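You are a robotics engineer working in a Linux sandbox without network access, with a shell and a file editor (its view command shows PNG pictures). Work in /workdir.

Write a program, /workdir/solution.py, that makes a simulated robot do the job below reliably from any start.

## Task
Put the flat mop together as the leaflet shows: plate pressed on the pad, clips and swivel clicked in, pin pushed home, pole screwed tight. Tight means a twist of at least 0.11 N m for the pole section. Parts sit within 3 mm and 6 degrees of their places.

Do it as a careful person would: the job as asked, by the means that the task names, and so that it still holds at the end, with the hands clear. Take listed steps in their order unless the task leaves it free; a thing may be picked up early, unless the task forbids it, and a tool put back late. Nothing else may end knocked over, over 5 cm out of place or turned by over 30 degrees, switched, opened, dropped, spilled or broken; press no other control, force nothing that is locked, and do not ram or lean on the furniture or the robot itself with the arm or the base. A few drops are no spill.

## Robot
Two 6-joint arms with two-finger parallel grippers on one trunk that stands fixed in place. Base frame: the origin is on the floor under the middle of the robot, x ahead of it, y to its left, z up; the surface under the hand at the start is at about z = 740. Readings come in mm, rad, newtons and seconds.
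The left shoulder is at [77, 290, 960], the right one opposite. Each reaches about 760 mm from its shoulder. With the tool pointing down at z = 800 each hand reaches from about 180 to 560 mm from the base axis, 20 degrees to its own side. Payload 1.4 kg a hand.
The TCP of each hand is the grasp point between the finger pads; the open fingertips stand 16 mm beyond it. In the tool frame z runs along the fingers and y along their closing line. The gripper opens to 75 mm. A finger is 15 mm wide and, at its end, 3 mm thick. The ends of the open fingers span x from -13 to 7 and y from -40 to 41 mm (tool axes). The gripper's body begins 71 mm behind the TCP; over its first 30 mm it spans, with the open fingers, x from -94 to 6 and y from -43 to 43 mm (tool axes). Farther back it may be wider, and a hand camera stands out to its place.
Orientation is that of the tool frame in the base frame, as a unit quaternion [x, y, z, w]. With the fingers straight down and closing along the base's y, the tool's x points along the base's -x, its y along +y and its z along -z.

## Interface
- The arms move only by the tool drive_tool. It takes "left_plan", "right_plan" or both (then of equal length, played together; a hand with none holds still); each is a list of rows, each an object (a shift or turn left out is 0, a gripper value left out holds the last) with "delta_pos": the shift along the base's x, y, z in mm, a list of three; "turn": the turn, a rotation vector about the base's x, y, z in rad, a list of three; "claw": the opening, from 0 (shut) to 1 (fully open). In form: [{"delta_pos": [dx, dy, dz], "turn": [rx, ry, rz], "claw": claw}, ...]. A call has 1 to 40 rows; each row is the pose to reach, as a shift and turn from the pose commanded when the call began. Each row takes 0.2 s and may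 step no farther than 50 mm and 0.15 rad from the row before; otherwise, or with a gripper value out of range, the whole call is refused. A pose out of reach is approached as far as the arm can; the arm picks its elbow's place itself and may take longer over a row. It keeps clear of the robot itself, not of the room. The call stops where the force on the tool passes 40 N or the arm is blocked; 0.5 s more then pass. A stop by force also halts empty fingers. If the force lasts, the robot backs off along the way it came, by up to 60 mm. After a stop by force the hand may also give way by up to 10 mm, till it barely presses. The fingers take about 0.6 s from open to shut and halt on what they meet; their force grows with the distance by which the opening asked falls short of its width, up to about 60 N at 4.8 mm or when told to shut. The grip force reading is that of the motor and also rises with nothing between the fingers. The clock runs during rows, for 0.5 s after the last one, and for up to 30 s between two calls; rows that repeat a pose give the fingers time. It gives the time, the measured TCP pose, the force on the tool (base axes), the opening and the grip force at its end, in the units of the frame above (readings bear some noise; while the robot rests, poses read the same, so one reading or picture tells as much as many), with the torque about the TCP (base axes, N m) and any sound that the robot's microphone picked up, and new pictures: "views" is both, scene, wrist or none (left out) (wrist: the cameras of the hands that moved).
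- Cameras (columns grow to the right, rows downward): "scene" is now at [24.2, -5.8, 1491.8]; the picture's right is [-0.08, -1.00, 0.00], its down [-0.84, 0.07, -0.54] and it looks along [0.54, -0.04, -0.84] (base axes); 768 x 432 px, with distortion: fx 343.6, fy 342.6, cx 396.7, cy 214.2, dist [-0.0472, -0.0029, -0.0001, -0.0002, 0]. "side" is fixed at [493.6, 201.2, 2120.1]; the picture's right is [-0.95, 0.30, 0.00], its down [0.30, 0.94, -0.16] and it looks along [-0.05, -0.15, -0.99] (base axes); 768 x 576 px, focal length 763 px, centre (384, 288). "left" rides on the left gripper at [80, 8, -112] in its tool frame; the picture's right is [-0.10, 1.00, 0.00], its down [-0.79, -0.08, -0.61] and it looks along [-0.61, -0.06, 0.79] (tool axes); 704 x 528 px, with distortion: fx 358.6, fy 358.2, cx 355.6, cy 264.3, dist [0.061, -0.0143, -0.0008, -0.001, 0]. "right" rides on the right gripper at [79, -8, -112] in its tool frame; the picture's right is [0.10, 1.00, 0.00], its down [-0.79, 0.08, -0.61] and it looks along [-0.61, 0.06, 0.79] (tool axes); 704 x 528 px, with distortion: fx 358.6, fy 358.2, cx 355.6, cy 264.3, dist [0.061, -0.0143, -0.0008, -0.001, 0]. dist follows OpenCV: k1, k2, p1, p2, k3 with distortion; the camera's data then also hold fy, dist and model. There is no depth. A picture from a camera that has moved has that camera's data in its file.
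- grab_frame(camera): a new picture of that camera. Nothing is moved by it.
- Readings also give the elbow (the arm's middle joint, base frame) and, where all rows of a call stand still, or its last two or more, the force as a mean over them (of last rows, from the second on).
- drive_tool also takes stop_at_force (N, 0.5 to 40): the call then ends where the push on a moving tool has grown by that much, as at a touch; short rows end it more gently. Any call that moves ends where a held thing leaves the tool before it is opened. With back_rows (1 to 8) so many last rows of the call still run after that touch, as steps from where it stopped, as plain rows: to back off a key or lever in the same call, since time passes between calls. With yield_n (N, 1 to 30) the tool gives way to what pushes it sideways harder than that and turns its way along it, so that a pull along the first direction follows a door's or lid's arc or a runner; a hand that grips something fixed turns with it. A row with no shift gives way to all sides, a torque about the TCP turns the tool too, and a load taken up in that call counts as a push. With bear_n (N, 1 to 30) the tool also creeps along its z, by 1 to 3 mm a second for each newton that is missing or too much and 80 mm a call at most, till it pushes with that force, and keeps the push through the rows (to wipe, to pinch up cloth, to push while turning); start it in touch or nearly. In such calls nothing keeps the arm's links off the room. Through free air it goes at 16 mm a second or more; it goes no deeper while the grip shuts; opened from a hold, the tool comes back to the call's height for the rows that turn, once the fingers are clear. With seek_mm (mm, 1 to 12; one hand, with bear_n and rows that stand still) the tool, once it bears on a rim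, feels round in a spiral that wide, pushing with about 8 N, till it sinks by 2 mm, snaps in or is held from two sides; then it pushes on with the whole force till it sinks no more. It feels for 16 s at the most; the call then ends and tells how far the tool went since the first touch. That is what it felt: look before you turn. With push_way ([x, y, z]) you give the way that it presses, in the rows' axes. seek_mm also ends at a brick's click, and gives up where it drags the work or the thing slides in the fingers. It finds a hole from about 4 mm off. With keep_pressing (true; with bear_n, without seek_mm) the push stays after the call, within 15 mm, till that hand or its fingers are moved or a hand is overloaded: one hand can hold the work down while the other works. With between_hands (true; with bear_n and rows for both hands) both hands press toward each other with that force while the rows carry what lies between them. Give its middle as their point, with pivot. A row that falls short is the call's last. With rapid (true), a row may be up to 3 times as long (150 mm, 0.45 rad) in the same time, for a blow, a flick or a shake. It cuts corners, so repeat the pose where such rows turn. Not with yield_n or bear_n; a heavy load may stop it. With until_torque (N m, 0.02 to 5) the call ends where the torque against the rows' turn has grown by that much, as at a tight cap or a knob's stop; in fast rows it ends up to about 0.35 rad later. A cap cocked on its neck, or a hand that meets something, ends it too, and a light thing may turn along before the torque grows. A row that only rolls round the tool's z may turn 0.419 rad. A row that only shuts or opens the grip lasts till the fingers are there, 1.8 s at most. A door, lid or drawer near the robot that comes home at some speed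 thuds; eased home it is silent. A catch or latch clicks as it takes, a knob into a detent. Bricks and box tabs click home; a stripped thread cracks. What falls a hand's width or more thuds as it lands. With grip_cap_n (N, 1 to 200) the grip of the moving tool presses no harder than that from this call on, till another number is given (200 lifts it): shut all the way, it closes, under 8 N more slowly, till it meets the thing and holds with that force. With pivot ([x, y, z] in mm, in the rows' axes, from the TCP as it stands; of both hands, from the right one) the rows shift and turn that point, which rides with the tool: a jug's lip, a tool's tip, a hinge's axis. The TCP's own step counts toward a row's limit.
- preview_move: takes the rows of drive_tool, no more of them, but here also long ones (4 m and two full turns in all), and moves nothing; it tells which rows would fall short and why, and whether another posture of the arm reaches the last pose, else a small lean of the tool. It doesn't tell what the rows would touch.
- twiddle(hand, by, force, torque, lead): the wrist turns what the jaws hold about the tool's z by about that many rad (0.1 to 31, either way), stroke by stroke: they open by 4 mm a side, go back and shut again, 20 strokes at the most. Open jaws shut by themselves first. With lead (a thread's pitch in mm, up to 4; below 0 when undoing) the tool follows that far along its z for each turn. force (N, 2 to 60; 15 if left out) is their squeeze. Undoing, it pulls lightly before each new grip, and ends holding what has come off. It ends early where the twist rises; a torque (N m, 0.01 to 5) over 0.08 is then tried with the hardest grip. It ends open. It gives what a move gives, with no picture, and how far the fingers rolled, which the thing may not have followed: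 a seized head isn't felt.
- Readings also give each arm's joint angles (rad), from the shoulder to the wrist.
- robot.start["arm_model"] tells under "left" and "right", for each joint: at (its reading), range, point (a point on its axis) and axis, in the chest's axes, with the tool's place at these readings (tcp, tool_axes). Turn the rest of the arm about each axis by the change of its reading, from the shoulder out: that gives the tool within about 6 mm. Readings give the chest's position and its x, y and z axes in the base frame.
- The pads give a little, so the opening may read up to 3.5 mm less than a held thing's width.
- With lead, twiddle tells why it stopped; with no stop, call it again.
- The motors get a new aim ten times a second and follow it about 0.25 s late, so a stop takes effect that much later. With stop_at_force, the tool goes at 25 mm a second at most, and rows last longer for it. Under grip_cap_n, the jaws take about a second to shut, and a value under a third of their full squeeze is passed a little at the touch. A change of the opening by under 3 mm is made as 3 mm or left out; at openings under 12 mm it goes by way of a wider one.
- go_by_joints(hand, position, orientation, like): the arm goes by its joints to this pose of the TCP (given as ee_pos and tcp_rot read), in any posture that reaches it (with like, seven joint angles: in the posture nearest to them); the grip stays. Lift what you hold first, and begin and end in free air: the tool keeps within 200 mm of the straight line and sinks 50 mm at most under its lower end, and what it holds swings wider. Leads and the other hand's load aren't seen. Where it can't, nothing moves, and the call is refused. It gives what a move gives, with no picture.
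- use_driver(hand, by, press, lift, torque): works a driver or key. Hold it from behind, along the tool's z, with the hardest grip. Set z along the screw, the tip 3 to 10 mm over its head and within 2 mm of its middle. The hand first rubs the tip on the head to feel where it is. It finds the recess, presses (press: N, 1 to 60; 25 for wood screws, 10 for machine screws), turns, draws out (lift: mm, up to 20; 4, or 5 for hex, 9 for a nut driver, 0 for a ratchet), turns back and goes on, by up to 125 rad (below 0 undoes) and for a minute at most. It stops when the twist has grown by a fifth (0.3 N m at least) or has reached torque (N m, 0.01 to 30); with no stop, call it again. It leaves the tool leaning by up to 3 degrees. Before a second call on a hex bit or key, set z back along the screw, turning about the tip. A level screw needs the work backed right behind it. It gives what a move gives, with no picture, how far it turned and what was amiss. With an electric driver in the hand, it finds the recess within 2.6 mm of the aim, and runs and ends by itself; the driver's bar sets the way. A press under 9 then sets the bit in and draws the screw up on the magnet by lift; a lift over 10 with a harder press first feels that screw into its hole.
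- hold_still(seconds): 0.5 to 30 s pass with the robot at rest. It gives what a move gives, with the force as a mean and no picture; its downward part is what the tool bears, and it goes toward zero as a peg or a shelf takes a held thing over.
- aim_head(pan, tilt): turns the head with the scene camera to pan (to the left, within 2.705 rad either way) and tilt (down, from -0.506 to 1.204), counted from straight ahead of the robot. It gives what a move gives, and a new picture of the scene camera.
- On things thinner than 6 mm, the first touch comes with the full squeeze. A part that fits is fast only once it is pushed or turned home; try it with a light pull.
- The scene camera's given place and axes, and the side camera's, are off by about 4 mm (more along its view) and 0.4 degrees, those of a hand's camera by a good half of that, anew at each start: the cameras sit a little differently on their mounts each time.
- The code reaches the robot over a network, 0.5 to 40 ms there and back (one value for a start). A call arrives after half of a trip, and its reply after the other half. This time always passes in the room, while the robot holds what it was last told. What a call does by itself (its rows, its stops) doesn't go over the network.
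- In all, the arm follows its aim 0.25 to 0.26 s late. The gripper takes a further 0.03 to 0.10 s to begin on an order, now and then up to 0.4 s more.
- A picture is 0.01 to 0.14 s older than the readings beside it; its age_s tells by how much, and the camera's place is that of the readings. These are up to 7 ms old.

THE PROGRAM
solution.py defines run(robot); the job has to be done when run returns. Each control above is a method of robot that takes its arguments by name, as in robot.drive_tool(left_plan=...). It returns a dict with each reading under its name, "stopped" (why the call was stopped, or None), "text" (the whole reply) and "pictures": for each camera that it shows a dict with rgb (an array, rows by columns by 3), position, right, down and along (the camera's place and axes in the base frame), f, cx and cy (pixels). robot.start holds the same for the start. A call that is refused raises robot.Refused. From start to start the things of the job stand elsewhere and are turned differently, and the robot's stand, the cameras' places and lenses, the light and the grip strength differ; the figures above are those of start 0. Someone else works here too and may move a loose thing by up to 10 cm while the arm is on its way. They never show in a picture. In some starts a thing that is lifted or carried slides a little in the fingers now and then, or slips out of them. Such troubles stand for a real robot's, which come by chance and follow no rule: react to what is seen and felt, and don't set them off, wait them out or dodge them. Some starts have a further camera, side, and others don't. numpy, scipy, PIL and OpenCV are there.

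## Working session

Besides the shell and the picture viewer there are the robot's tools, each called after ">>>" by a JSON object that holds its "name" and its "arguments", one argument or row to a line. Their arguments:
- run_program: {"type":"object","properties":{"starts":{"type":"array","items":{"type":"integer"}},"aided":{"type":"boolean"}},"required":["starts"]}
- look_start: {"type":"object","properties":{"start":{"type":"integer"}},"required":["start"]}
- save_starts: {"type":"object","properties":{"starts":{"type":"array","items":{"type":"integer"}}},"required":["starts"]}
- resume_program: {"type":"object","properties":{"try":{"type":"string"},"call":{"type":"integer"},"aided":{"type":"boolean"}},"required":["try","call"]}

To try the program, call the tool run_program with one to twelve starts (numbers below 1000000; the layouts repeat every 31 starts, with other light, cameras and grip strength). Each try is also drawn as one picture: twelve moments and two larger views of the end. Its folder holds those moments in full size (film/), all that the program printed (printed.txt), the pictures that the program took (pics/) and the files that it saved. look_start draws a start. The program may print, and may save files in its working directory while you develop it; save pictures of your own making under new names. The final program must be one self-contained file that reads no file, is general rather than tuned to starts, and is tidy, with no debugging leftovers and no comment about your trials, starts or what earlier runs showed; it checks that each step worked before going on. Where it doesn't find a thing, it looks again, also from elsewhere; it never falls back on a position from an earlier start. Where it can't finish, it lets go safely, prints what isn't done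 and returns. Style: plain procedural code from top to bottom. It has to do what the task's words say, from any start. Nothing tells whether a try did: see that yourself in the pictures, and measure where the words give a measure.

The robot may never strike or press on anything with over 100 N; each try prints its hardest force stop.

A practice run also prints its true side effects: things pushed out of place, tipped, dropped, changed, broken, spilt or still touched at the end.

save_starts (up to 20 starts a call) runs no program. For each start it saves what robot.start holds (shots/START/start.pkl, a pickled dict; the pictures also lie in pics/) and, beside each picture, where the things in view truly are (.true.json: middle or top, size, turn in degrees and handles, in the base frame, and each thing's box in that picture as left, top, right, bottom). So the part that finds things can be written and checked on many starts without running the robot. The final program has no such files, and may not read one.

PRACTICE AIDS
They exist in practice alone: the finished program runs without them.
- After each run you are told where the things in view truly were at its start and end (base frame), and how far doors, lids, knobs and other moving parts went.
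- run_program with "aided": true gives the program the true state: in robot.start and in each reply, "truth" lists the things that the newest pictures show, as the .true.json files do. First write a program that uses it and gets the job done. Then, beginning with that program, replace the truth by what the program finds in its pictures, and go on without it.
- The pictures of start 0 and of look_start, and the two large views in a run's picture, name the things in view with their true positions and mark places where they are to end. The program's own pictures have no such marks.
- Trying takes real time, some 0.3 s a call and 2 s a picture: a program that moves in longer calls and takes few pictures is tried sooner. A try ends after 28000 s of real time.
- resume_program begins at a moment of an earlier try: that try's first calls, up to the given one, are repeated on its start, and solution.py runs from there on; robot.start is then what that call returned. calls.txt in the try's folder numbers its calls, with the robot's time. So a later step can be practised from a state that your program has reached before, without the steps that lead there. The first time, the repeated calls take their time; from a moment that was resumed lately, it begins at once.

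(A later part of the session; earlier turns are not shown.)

View /workdir/v/a.png

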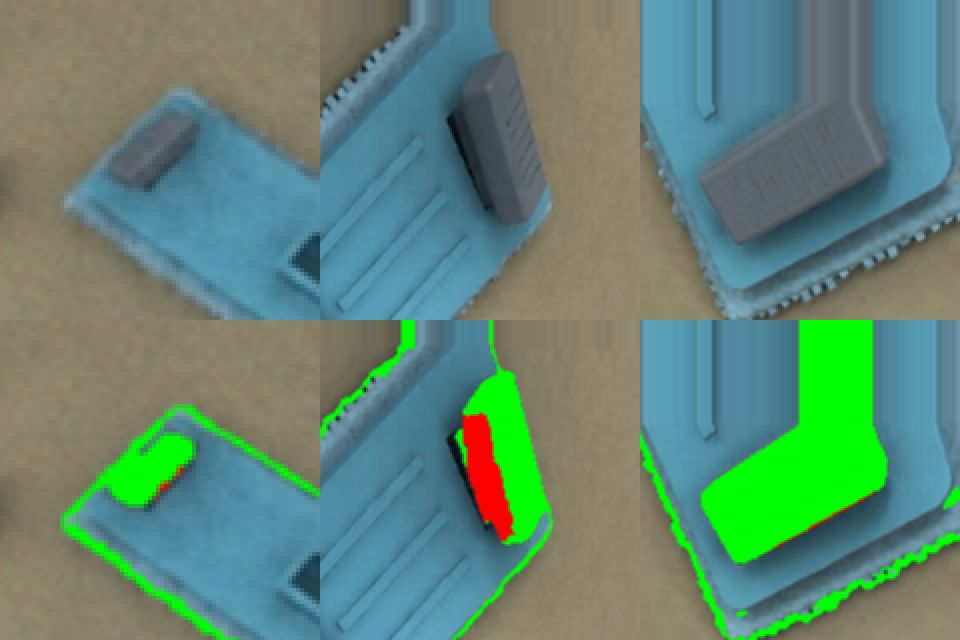

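```bash
cd /workdir && ls src && wc -l src/*.py solution.py && cat src/f_see.py
```

```text
a_kin.py
b_parts.py
b_shapes.py
c_plan.py
cut.sh
d_vision.py
e1.py
e2.py
e3.py
e4.py
e5.py
e6.py
e7.py
e8.py
e9.py
e_robot.py
f_see.py
g_find.py
h_grasp.py
i_handle.py
j_steps.py
m1.py
old_kin.py
r1.py
r2.py
x_dev.py
x_dog.py
x_log.py
   213 src/a_kin.py
   107 src/b_parts.py
    86 src/b_shapes.py
   223 src/c_plan.py
   195 src/d_vision.py
    40 src/e1.py
    43 src/e2.py
    32 src/e3.py
    35 src/e4.py
    26 src/e5.py
    43 src/e6.py
    33 src/e7.py
    70 src/e8.py
    32 src/e9.py
   249 src/e_robot.py
   211 src/f_see.py
   305 src/g_find.py
   207 src/h_grasp.py
   223 src/i_handle.py
   893 src/j_steps.py
    11 src/m1.py
   140 src/old_kin.py
    16 src/r1.py
    22 src/r2.py
    99 src/x_dev.py
    21 src/x_dog.py
    71 src/x_log.py
  3015 solution.py
  6661 total


# ---------------------------------------------------------------- looking

TAN = np.array([138.0, 130.0, 105.0])
TALL = ("leaflet", "pole", "socket", "holder")


def polygons(view, point_sets):
    return [cv2.convexHull(project(view, points).astype(np.float32))[:, 0] for points in point_sets
            if ((points - view["T"][:3, 3]) @ view["T"][:3, 2]).max() > 20]


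def paint(size, outlines, grow=0):
    image = np.zeros(size, np.uint8)
    for outline in outlines:
        cv2.fillConvexPoly(image, np.round(outline * 8).astype(np.int32), 1, cv2.LINE_8, 3)
    return cv2.dilate(image, np.ones((2 * grow + 1,) * 2, np.uint8)) > 0


def silhouette(view, names, grow):
    sets = [apply(S["at"][name], s["points"]) for name in names if name in S["at"] for s in form_of(name)["solids"]]
    return paint(view["free"].shape, polygons(view, sets), grow)


def hide_robot(view, camera):
    """Mark what the robot's own parts cover in a view."""
    for hand in HANDS:
        sets = [apply(tool(hand), piece) for piece in gripper_pieces(hand, S["opening"][hand])]
        view["free"][paint(view["free"].shape, polygons(view, sets), 3 if hand == camera else 6)] = 0
        if hand != camera:
            centres, radii = (a[0][40:] if a.ndim > 1 else a[40:] for a in arm_balls(hand, S["q"][hand][None], hand_balls(hand, 75)))
            depth = (centres - view["T"][:3, 3]) @ view["T"][:3, 2]
            for uv, radius, z in zip(project(view, centres), radii, depth):
                if z > 40:
                    cv2.circle(view["free"], (round(uv[0]), round(uv[1])), round((radius + 4) * view["f"][0] / z), 0, -1)
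    if camera == "scene":
        rim_ = samples((162, -432, 862), (162, 432, 862), 50)
        outline = np.round(project(view, np.vstack([rim_, (-60, 432, 862), (-60, -432, 862)]))).astype(np.int32)
        cv2.fillPoly(view["free"], [outline], 0)


def balance(view, camera):
    """Take the camera's colour cast and brightness out, by the table's colour, and sort the pixels by colour."""
    h, w = view["free"].shape
    grid = np.mgrid[4:w:8, 4:h:8].reshape(2, -1).T
    bare = (view["free"] > 0) & ~silhouette(view, S["at"], 4)
    grid = grid[bare[grid[:, 1], grid[:, 0]] & (table_margin(on_level(view, grid, TABLE)) > 20)]
    L = np.log(view["rgb"][grid[:, 1], grid[:, 0]] + 1)
    gain = S["gain"].get(camera, np.ones(3))
    for width in (0.09,) if camera in S["gain"] else (0.16, 0.07):
        d = L + np.log(gain / TAN)
        tan = (np.abs(d - d[:, 1:2]).max(1) < width) & (d[:, 1] > -1)
        if tan.sum() > 60:
            gain = S["gain"][camera] = gain / np.exp(np.median(d[tan], axis=0))
    view["rgb"] *= gain.astype(np.float32)
    L = np.log((cv2.GaussianBlur(view["rgb"], (0, 0), 0.6 if camera == "scene" else 1.0) + 4) / (TAN + 4))
    red, blue, light = L[..., 0] - L[..., 1], L[..., 2] - L[..., 1], L[..., 1]
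    pale = (blue > 0.13) & (red > -0.33) & (red < 0.1)
    view["is"] = {"teal": (red <= -0.33) & (blue > 0.1), "red": red > 0.38, "wood": (red > 0.09) & (blue < -0.07),
                  "grey": pale & (light < 0.12) & (light > -1.1), "white": pale & (light > -0.05),
                  "table": (np.abs(red) < 0.08) & (np.abs(blue) < 0.06) & (light > -0.5)}
    bright = cv2.findContours(((blue > 0.08) & (light > 0.28)).astype(np.uint8), cv2.RETR_EXTERNAL, cv2.CHAIN_APPROX_SIMPLE)[0]
    view["is"]["paper"] = cv2.drawContours(np.zeros((h, w), np.uint8), bright, -1, 1, -1) > 0
    view["light"] = light
    return view


def head_view():
    view = make_view(call("grab_frame", camera="scene")["pictures"]["scene"])
    hide_robot(view, "scene")
    return dict(balance(view, "scene"), reach=5)


def hand_view(hand):
    picture = call("grab_frame", camera=hand)["pictures"][hand]
    view = dict(make_view(picture), T=tool(hand) @ S["mount"][hand], hand=hand)
    hide_robot(view, hand)
    return balance(view, hand)


def find_table(view):
    """The table's top as a rectangle, from the pixels of its colour."""
    count, labels, stats, _ = cv2.connectedComponentsWithStats(
        cv2.morphologyEx((view["is"]["table"] & (view["free"] > 0)).astype(np.uint8), cv2.MORPH_OPEN, np.ones((9, 9))))
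    if count < 2:
        raise Trouble("the table isn't in sight")
    points = on_level(view, np.argwhere(labels == 1 + stats[1:, 4].argmax())[:, ::-1], TABLE)
    centre, size, angle = cv2.minAreaRect(points[:, :2].astype(np.float32))
    S["table"] = pose(spin(2, math.radians(angle)), (*centre, TABLE)), np.array(size) / 2


def support_at(point, name):
    """The height of what a thing would rest on here."""
    tops = [TABLE]
    for other, half, top in (("pad", (175, 57), PAD_TOP), ("plate", (165, 47), PLATE_TOP)):
        if other in S["at"] and name not in (other, "pad", "leaflet", "holder") and not holder_of(other):
            if (np.abs(apply(inv(S["at"][other]), point)[:2]) < half).all():
                tops.append(S["at"][other][2, 3] + top)
    return max(tops)


def resting(name, R, point):
    """The pose of a thing that rests, turned like this, with its middle over a point."""
    upright_pole = name == "pole" and R[2, 2] > 0.9
    height = (TABLE + 12 if upright_pole else support_at(point, name)) + foot_of(name, R)
    return pose(R, np.r_[(point - R @ middle_of(name))[:2], height])


def surroundings(*names):
    return [(form_of(name), T) for name, T in S["at"].items() if name not in names]


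def own_pixels(view, name, apart=()):
    """The pixels that have a thing's colour and aren't explained by other things, and those that can't tell."""
    form, known = form_of(name), [other for other in S["at"] if other != name and other not in apart]
    own = view["is"][form["colour"]].copy()
    alike = [other for other in known if form_of(other)["colour"] == form["colour"] or other in ("leaflet", "pole")]
    grow = 3 if "hand" not in view else 7
    unknown = (view["free"] == 0) | (own & silhouette(view, alike, grow)) | silhouette(view, set(known) & set(TALL), 0)
    if form["colour"] in ("grey", "teal"):
        edging = silhouette(view, [other for other in known if other in ("pad", "plate", "socket")], grow)
        dark = view["light"] < np.median(view["light"][edging]) - 0.4 if edging.any() else own
        solid = cv2.morphologyEx(own.astype(np.uint8), cv2.MORPH_OPEN, np.ones((2 * grow - 1,) * 2)) > 0
        own &= ~edging | (solid & dark if form["colour"] == "grey" else solid)
    return own & ~unknown, unknown


def overlap(view, name, T, own, unknown):
    """How well a thing's silhouette and the pixels of its colour round it cover each other (0 to 1)."""
    outlines = polygons(view, [apply(T, s["points"]) for s in form_of(name)["painted"]])
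    inside, around = (paint(own.shape, outlines, grow) & ~unknown for grow in (0, 15))
    return (inside & own).sum() / max(1, (inside | (around & own)).sum())


def candidates(view, name, near=None, within=150.0, rests=None, apart=()):
    """Poses at which a thing's silhouette matches the pixels of its colour, the best first, with their scores."""
    form, (own, unknown) = form_of(name), own_pixels(view, name, apart)
    count, labels, stats, centres = cv2.connectedComponentsWithStats(own.astype(np.uint8))
    anchor = form["painted"][0]["points"].mean(0) if name in ("pole", "leaflet") else middle_of(name)
    found = []
    for k in 1 + np.argsort(-stats[1:, 4])[:14]:
        for order, rest in enumerate(rests or rests_of(name)):
            half_turn = abs(rest[2, 2]) > 0.99 and name not in ("pin", "leaflet")
            yaws = np.arange(0, math.pi if half_turn else 2 * math.pi, math.radians({"plate": 7.5, "pad": 7.5, "pole": 3}.get(name, 15)))
            yaws = np.radians(np.arange(-130, -49, 5)) if name == "leaflet" else yaws[:1] if name == "pole" and half_turn else yaws
            for yaw in yaws:
                match = match_silhouette(view, name, spin(2, yaw) @ rest, anchor, centres[k], stats[k, 4], own, unknown, near, within)
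                if match is None:
                    break
                found.append((match[0] - 0.03 * order, match[1], k))
    return sorted(found, key=lambda f: -f[0])


def match_silhouette(view, name, R, anchor, pixel, area, own, unknown, near, within):
    T = resting(name, R, on_level(view, [pixel], TABLE + 15)[0])
    for _ in range(2):
        spot = apply(T, anchor)
        T = resting(name, R, apply(T, middle_of(name)) + on_level(view, [pixel], spot[2])[0] - spot)
    middle = apply(T, middle_of(name))
    if table_margin(middle) < -40 or (near is not None and np.linalg.norm((middle - near)[:2]) > within):
        return None
    outlines = polygons(view, [apply(T, s["points"]) for s in form_of(name)["painted"]])
    size = sum(cv2.contourArea(outline) for outline in outlines)
    if not outlines or not 0.1 * size < area < 12 * size:
        return None
    scale = min(1.0, 26 / math.sqrt(size))
    rim_, slack = 3, max(4, round(0.5 * math.sqrt(size) * scale))
    low = np.floor(np.vstack(outlines).min(0) * scale) - rim_ - 1
    width, height = (np.ceil(np.vstack(outlines).max(0) * scale) + rim_ + 2 - low).astype(int)
    shapes = [(outline * scale - low) * 3 + 1 for outline in outlines]
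    inside, around = (cv2.resize(paint((3 * height, 3 * width), shapes, grow).astype(np.float32), (width, height),
                                 interpolation=cv2.INTER_AREA) for grow in (0, 3 * rim_))
    M = np.array([[scale, 0, slack - low[0]], [0, scale, slack - low[1]]])
    hits, blind = (cv2.warpAffine(mask.view(np.uint8), M, (width + 2 * slack, height + 2 * slack), flags=cv2.INTER_NEAREST,
                                  borderValue=border).astype(np.float32) for mask, border in ((own, 0), (unknown, 1)))
    score = (cv2.matchTemplate(hits, 3 * inside - around, cv2.TM_CCORR) + 1.3 * cv2.matchTemplate(blind, inside, cv2.TM_CCORR)) / inside.sum() - 1
    _, best, _, where = cv2.minMaxLoc(score)
    spot = apply(T, anchor)
    moved = on_level(view, project(view, spot[None]) + (np.array(where) - slack) / scale, spot[2])[0]
    return best, resting(name, R, middle + moved - spot)


def search(view, name, near=None, within=150.0, rests=None, apart=()):
    """Find a thing in a view: the best few silhouettes are fitted to the edges, and the best fit is given."""
    close, best = "hand" in view, None
    found = candidates(view, name, near, within, rests, apart)
    for match, T, _ in [f for f in found[:6 if close else 3] if f[0] > max(0.05, found[0][0] - 0.25)]:
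        for lean in (0.8, 15) if close and kind_of(name) in ("socket", "clip", "fork", "pin") else (0.8,) if close else (0.2,):
            prior = belief((12, 12, max(lean / 2, 2 if close else 1)), (lean, lean, 12))
            reaches = (14, 10, 7, 5, 3, 2, 2) if close else (5, 4, 3, 2, 2)
            result = fit_one(view, form_of(name), T, prior, surroundings(name, *apart), reaches)
            result.update(match=match, merit=result["score"] + (0.4 if close else 1.5) * match - 0.1 * (lean > 1))
            if best is None or result["merit"] > best["merit"]:
                best = result
            if result["score"] > 0.75:
                break
    return best


def survey(view, names):
    """Find these things in a view of the head's camera, the big ones first. Gives how well each was matched."""
    before, matches = {name: S["at"].pop(name) for name in names if name in S["at"]}, {}
    for name in names:
        for rests in ([rest_like(name, before[name]) if name in before else rests_of(name)[0]], None):
            result = search(view, name, rests=rests, apart=S["seat"] if name == "plate" else ())
            if result and result["match"] > (0.55 if rests and kind_of(name) in RESTS else 0.15):
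                S["at"][name], matches[name] = result["T"], result["match"]
                break
    S["overview"] = view
    return matches
```

```bash
cd /workdir && cat src/g_find.py && cat t72.py
```

```text
# ---------------------------------------------------------------- close looks and calibration
# Every close look at the resting plate refines the arms' calibration (a Kalman filter whose last three
# states are the plate's shift and turn on the table).

JOINT_NOISE = np.radians([0.2, 0.15, 0.15, 0.25, 0.2, 0.2])


def mop_pieces(*without):
    return [(FORMS["plate"], np.eye(4))] + [(form_of(name), seat) for name, seat in S["seat"].items() if name not in ("pad", *without)]


def plate_may_have_moved(mm, degrees):
    S["P"][28:, 28:] += np.diag([mm, mm, math.radians(degrees)]) ** 2


def plate_height():
    on_pad = "pad" in S["seat"] or (not holder_of("plate") and support_at(S["at"]["plate"][:3, 3], "plate") > TABLE)
    return TABLE + PAD_TOP * on_pad


def settle_mop(mm, degrees):
    """Note that the plate rests again, within so much of where it is thought to."""
    put("plate", level(S["at"]["plate"], plate_height()))
    plate_may_have_moved(mm, degrees)


def plate_error(hand, seen, x):
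    """The twist from where the plate should lie to where a camera's sight of it puts it, and its slope in the states."""
    def error(x):
        lying = nudged(level(S["at"]["plate"], plate_height()), np.r_[x[28:30], 0, 0, 0, x[30]])
        return twist(tool_at(hand, S["q"][hand], x) @ S["mount"][hand] @ seen, lying)

    at = error(x)
    return at, np.array([error(x + 1e-5 * step) - at for step in np.eye(len(x))]).T / 1e-5


def arm_noise(hand, point):
    J = jacobian(hand, S["q"][hand])
    J[:3] -= skew(point - tool(hand)[:3, 3]) @ J[3:]
    return J @ np.diag(JOINT_NOISE ** 2) @ J.T + np.linalg.inv(belief(0.5, 0.1))


def sight_plate(view):
    """Fit the resting plate in a hand's view and learn from it. Gives the fit, in the frame of the corrected view."""
    hand, expected = view["hand"], S["at"]["plate"]
    H = plate_error(hand, inv(view["T"]) @ expected, S["x"])[1]
    noise = arm_noise(hand, expected[:3, 3])
    cov, best = H @ S["P"] @ H.T + 2 * noise, None
    wide = np.sqrt(np.trace(cov[:3, :3])) > 8
    for attempt in range(8 if wide else 3):
        start = nudged(expected, S["rng"].multivariate_normal(np.zeros(6), cov) * min(attempt, 0.6))
        result = fit([view], [body(mop_pieces(), expected, np.linalg.inv(cov), start)], surroundings("plate", *S["seat"]),
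                     (40, 28, 20, 14, 10, 7, 5, 3, 2, 2) if wide or attempt else (12, 8, 5, 3, 2, 2))[0]
        best = result if best is None or result["score"] > best["score"] else best
        if best["score"] > 0.72:
            break
    if best["score"] < 0.45 or best["count"] < 40:
        return None
    seen, x = inv(view["T"]) @ best["T"], S["x"]
    repeats = sum(np.abs(q - S["q"][hand]).max() < 0.2 for q in S["used"].setdefault(hand, []))
    noise = (noise + 0.4 * np.linalg.inv(best["info"] + belief(100, 30))) * (1 + repeats) ** 2
    for _ in range(3):
        error, H = plate_error(hand, seen, x)
        error = error + H @ (S["x"] - x)
        spread = H @ S["P"] @ H.T + noise
        K = S["P"] @ H.T @ np.linalg.inv(spread)
        x = S["x"] - K @ error
    best["surprise"] = error @ np.linalg.solve(spread, error) + 40 * (bool(S["done"]) and abs(error[2]) > 6.5)
    if best["surprise"] < 40:
        S["used"][hand].append(S["q"][hand])
        put("plate", nudged(level(expected, plate_height()), np.r_[x[28:30], 0, 0, 0, x[30]]))
        S["x"], S["P"] = np.r_[x[:28], 0, 0, 0], S["P"] - K @ H @ S["P"]
        view["T"] = tool(hand) @ S["mount"][hand]
    return dict(best, T=view["T"] @ seen)


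def viewpoint(hand, point, name, distance=(190, 260), roll=None, avoid=(), slope=(50, 88), room=22, toward=None):
    """A clear posture from which a hand's camera sees a point, unlike the sight lines in `avoid`."""
    rng, n = S["rng"], 900
    down, azimuth = np.radians(rng.uniform(*slope, n)), rng.uniform(-math.pi, math.pi, n)
    sight = np.column_stack([np.cos(down) * np.cos(azimuth), np.cos(down) * np.sin(azimuth), -np.sin(down)])
    far = rng.uniform(distance[0], distance[1] + 150, n)
    R = spin(2, azimuth) @ spin(1, down + math.pi / 2) @ spin(2, rng.uniform(-math.pi, math.pi, n)) @ spin(0, -0.22)
    T = pose(R, point - sight * far[:, None]) @ inv(S["mount"][hand])
    q, ok = joints_for(hand, T, 0.12)
    cost = np.maximum(0, far - distance[1]) / 40 + 2 * np.abs(down - math.radians(sum(slope) / 2))
    cost += 0.4 * np.abs(q - S["q"][hand])[:, 3:].sum(1) if roll is None else 3 * np.abs(q[:, 5] - roll)
    if toward is not None:
        cost += 5 * (1 - np.cos(azimuth - math.atan2(toward[1], toward[0])))
    for line in avoid:
        cost += 4 * np.maximum(0, sight @ line - 0.8) / 0.2
    best = np.flatnonzero(ok)[np.argsort(cost[ok])][:120]
    if len(best):
        best = best[clearance(hand, q[best], 75, floor=TABLE + 15, alone=OTHER[hand] not in S["busy"]) > room]
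    blockers = [(form, U) for form, U in surroundings(name, "pad", "plate")] + [({"solids": [SHELF]}, np.eye(4))]
    for k in best:
        eye = point - sight[k] * far[k]
        if not any(crosses(form["solids"], apply(inv(U), eye), apply(inv(U), point)[None], 6, 0.8)[0] for form, U in blockers):
            return q[k], sight[k]
    return None, None


def align_camera(hand, views):
    """Correct where a hand's camera sits, by how it sees the open fingers."""
    fits = [fit_one(dict(view, T=S["mount"][hand], free=np.ones_like(view["free"])), finger_edges(hand), np.eye(4),
                    belief(2.2, 0.25), reaches=(14, 14, 10, 7, 5, 3, 2, 2)) for view in views]
    best = max(fits, key=lambda result: result["score"])
    if best["score"] > 0.55:
        S["mount"][hand] = inv(best["T"]) @ S["mount"][hand]


def calibrate(hand):
    """Look at the plate from three postures to learn how this arm differs from its readings."""
    learnt, lines, shots = 0, [], []
    for roll in (-1.2, 0.0, 1.2, -0.6, 0.6):
        q, line = viewpoint(hand, S["at"]["plate"][:3, 3], "plate", (240, 320), roll, lines, (40, 85), 40)
        if q is not None and learnt < 3:
            travel(hand, q, 75.0)
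            lines.append(line)
            shots.append(hand_view(hand))
            if len(shots) == 1:
                mount = S["mount"][hand]
            S["mount"][hand] = mount
            align_camera(hand, shots)
            shots[-1]["T"] = tool(hand) @ S["mount"][hand]
            result = spot_plate(shots[-1])
            learnt += result is not None
            note(hand, 'calibrate', result and (round(result['score'], 2), round(result['surprise'], 1)))
    if learnt < 2:
        raise Trouble(f"the {hand} camera doesn't find the plate")


def plate_lies_flat():
    return abs(S["at"]["plate"][2, 3] - plate_height()) < 4 and S["at"]["plate"][2, 2] > math.cos(0.03)


def leaning_plate(view, T):
    """Fit the plate where it lies on other things."""
    prior = belief((10, 10, 8), (6, 3, 4), T[:3, :3])
    starts = [T] + [nudged(T, S["rng"].multivariate_normal(np.zeros(6), 0.5 * np.linalg.inv(prior))) for _ in range(5)]
    best = max((fit([view], [body(mop_pieces(), T, prior, start)], surroundings("plate", *S["seat"]), (20, 14, 10, 7, 5, 3, 2, 2))[0]
                for start in starts), key=lambda result: result["score"])
    note('leaning plate', round(best['score'], 2), round(best['count']), best['T'][2])
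    if best["score"] < 0.55 or best["count"] < 40:
        return None
    put("plate", best["T"])
    return best


def spot_plate(view):
    """Find the resting plate in a hand's view, also if it has been moved or leans on something."""
    before = S["at"]["plate"]
    result = sight_plate(view) if plate_lies_flat() else leaning_plate(view, before)
    if result is not None and result.get("surprise", 0) < 40:
        return result
    found = result or search(view, "plate", before[:3, 3], 200, apart=S["seat"])
    if not found or found.get("match", 1) < 0.25:
        return None
    put("plate", nearest_twin("plate", found["T"], before))
    settle_mop(30, 10)
    T, result = S["at"]["plate"], sight_plate(view)
    if result is None or result["surprise"] >= 40:
        result = leaning_plate(view, shifted(T, 6 * UP))
    if result is None:
        put("plate", before)
    return result


def spot(view, name):
    """Find a resting thing in a hand's view, first where it was and then round there, and note its place."""
    if name == "plate":
        return spot_plate(view)
    T, result = S["at"][name], None
    if name in S["seen"] or name in ("pad", "holder", "pole"):
        result = fit_one(view, form_of(name), T, belief((5, 5, 2), (1, 1, 5)), surroundings(name), (14, 10, 7, 5, 3, 2, 2))
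    if result is None or result["score"] < 0.62:
        found = search(view, name, apply(T, middle_of(name)), 160, [rest_like(name, T)])
        if found and found["match"] > 0.25 and (result is None or found["score"] > result["score"] + 0.08):
            result = dict(found, T=nearest_twin(name, found["T"], T))
    note('spot', name, result and (round(result['score'], 2), round(result['count']), round(result.get('match', 9), 2), twist(result['T'], T) * (1, 1, 1, 57, 57, 57)))
    if result is None or result["score"] < 0.4 or result["count"] < 15:
        return None
    put(name, result["T"])
    S["seen"].add(name)
    return result


def hands_by_distance(point):
    return sorted(HANDS, key=lambda hand: np.linalg.norm((point - arm_base(hand))[:2]))


def close_view(name, point, distance, slope, lines, toward=None):
    """A hand's view of a point from another side than the sight lines so far, or None."""
    for hand in hands_by_distance(point):
        q, line = viewpoint(hand, point, name, distance, avoid=lines, slope=slope, toward=toward)
        if q is not None:
            travel(hand, q, 75.0)
            lines.append(line)
            return hand_view(hand)
    return None


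def glance(name):
    """Look at a resting thing from close by, from another side if need be. Tells whether it is there."""
    lines = []
    for _ in range(3):
        view = close_view(name, apply(S["at"][name], middle_of(name)), (190, 240) if name in SMALL_PARTS else (280, 340),
                          (30, 60) if name in ("socket", "pole") else (50, 85), lines)
        if view and spot(view, name):
            return True
    return False


def inspect(name):
    """Make sure how a thing lies. If it isn't where it was, the head looks for it, and then the hands do."""
    for stage in range(4):
        if stage == 1:
            look_round(0.0)
        elif stage > 1:
            hunt(name)
        if examine(name) if name in S["upset"] and kind_of(name) in RESTS else glance(name):
            S["upset"].discard(name)
            return
        S["upset"].add(name)
    raise Trouble(f"the {kind_of(name)} can't be found")


def examine(name):
    """Tell from three sides how a thing lies that has fallen or been knocked. Tells whether it is there."""
    point, lines = apply(S["at"][name], middle_of(name)), []
    views = [close_view(name, point, (280, 340) if name == "pole" else (180, 240), slope, lines) for slope in ((55, 80), (32, 52), (32, 52))]
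    views = [view for view in views if view]
    masks, best = [own_pixels(view, name) for view in views], None
    starts = [T for rest in rests_of(name) for view in views for _, T, _ in candidates(view, name, point, 70, [rest])[:2]] + [S["at"][name]]
    if name == "pole":
        starts += [T @ pose(spin(0, math.pi), 2 * middle_of(name)) for T in starts if T[2, 2] < 0.9]
    for T in starts:
        for lean in (1.5, 14):
            loose = [dict(view, loose=belief(1.5, 0.2)) for view in views]
            result = fit(loose, [body([(form_of(name), np.eye(4))], T, belief((10, 10, 2 + lean / 2), (lean, lean, 12)))],
                         surroundings(name), (20, 14, 10, 7, 5, 3, 2, 2))[0]
            cover = np.mean([overlap(view, name, result["T"], *mask) for view, mask in zip(loose, masks)])
            sunk = TABLE + foot_of(name, result["T"][:3, :3]) - result["T"][2, 3]
            result.update(cover=cover, merit=result["score"] + 1.5 * cover - 0.06 * (lean > 2) - 0.08 * max(0, sunk - 2.5))
            best = result if best is None or result["merit"] > best["merit"] else best
    note('examine', name, len(views), best and (round(best['score'], 2), round(best['cover'], 2), best['T'][2, :3], apply(best['T'], middle_of(name))), truly(kind_of(name)))
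    if best is None or best["score"] < (0.3 if best["cover"] > 0.3 else 0.55):
        return False
    put(name, best["T"])
    S["seen"].add(name)
    return True


def hunt(name):
    """Search the table with the hands' cameras for a thing that the head's camera doesn't find."""
    overview, near = S["overview"], S["at"][name][:3, 3] if name in S["at"] else None
    grid = np.array([(x, y, TABLE + 25) for x in range(160, 721, 20) for y in range(-600, 601, 20)], float)
    grid = grid[table_margin(grid) > 0]
    uv = np.clip(project(overview, grid).round().astype(int), 0, np.array(overview["free"].shape[::-1]) - 1)
    hidden = (silhouette(overview, TALL, 3) | (overview["free"] == 0))[uv[:, 1], uv[:, 0]]
    chance = 0.02 + hidden * (grid[:, 0] < 660) + (0 if near is None else 4 * np.exp(-(np.linalg.norm(grid - near, axis=1) / 120) ** 2))
    chance *= gaps(grid[:, None], np.zeros(1), obstacles((name,)), 45.0) > 0
    covered = np.linalg.norm(grid[:, None] - grid, axis=2) < 110
    for _ in range(20):
        point = grid[(covered @ chance).argmax()]
        chance *= np.where(np.linalg.norm(grid - point, axis=1) < 110, 0.05, 1)
        hand = hands_by_distance(point)[0]
        q, _ = viewpoint(hand, point, name, (280, 340), slope=(45, 88))
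        if q is not None:
            travel(hand, q, 75.0)
            found = search(hand_view(hand), name, apart=S["seat"] if name == "plate" else ())
            note('hunt', name, point, found and (round(found['match'], 2), round(found['score'], 2)))
            if found and found["match"] > 0.4 and found["score"] > 0.35:
                put(name, found["T"])
                return
    raise Trouble(f"the {kind_of(name)} can't be found")


def look_round(least):
    """Park both arms and find the loose things anew with the head's camera; what it doesn't see well keeps its place."""
    for hand in HANDS:
        park(hand)
    before = dict(S["at"])
    names = [name for name in THINGS if name not in S["seat"] and (name != "plate" or not S["seat"] or name in S["upset"])]
    matches = survey(head_view(), names)
    note('look round', {name: round(matches.get(name, 0), 2) for name in names}, S['upset'])
    for name in (name for name in names if name in before):
        T = S["at"].get(name)
        moved = T is not None and np.linalg.norm(apply(T, middle_of(name)) - apply(before[name], middle_of(name))) > 16
        if T is None or matches[name] < (least if name in S["upset"] else 0.5 if moved else np.inf):
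            put(name, before[name])
        elif name == "plate":
            put(name, nearest_twin(name, T, before[name]))
        elif rest_like(name, before[name]) is not rest_like(name, T):
            S["upset"].add(name)
    if S["at"]["plate"] is not before["plate"]:
        settle_mop(10, 2)
    S["seen"].clear()


SMALL_PARTS = ("socket", "pin", "fork", "clip1", "clip2")
PARTS = ("plate", "pad", "pole", "socket", "pin", "fork", "clip1", "clip2")
THINGS = ("leaflet", "plate", "pad", "holder", "pole", "socket", "pin", "fork", "clip1", "clip2")
exec(open('dev.py').read())
L=load(41,7)
restore(L[228]); T0=S['at']['clip2']; print(T0[:3,3], T0[2,:3])
ims=[]
for i in (229,244,261):
    v=view_of(L,i); put('clip2',T0); S['seen'].discard('clip2')
    own,unk=own_pixels(v,'clip2')
    c=candidates(v,'clip2',T0[:3,3],100)
    print(i,own.sum(),[(round(m,2),T[:3,3].round(),T[2,:3].round(1)) for m,T,k in c[:3]])
    r=search(v,'clip2',T0[:3,3],100)
    print(r and (r['score'],r['count'],r['match'],apply(r['T'],middle_of('clip2')),r['T'][2,:3]))
    uv=project(v,T0[None,:3,3])[0].astype(int); s=40 if i==229 else 80
    im=np.clip(v['rgb'],0,255).astype(np.uint8)[:,:,::-1].copy(); im2=im.copy(); im2[own]=(0,0,255); im2[v['is']['grey']&~own]=(0,255,0)
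    f=lambda a: cv2.resize(cv2.getRectSubPix(a,(2*s,2*s),(float(uv[0]),float(uv[1]))),(320,320),interpolation=cv2.INTER_NEAREST)
    ims.append(np.vstack([f(im),f(im2)]))
cv2.imwrite('v/a.png',np.hstack(ims))
```

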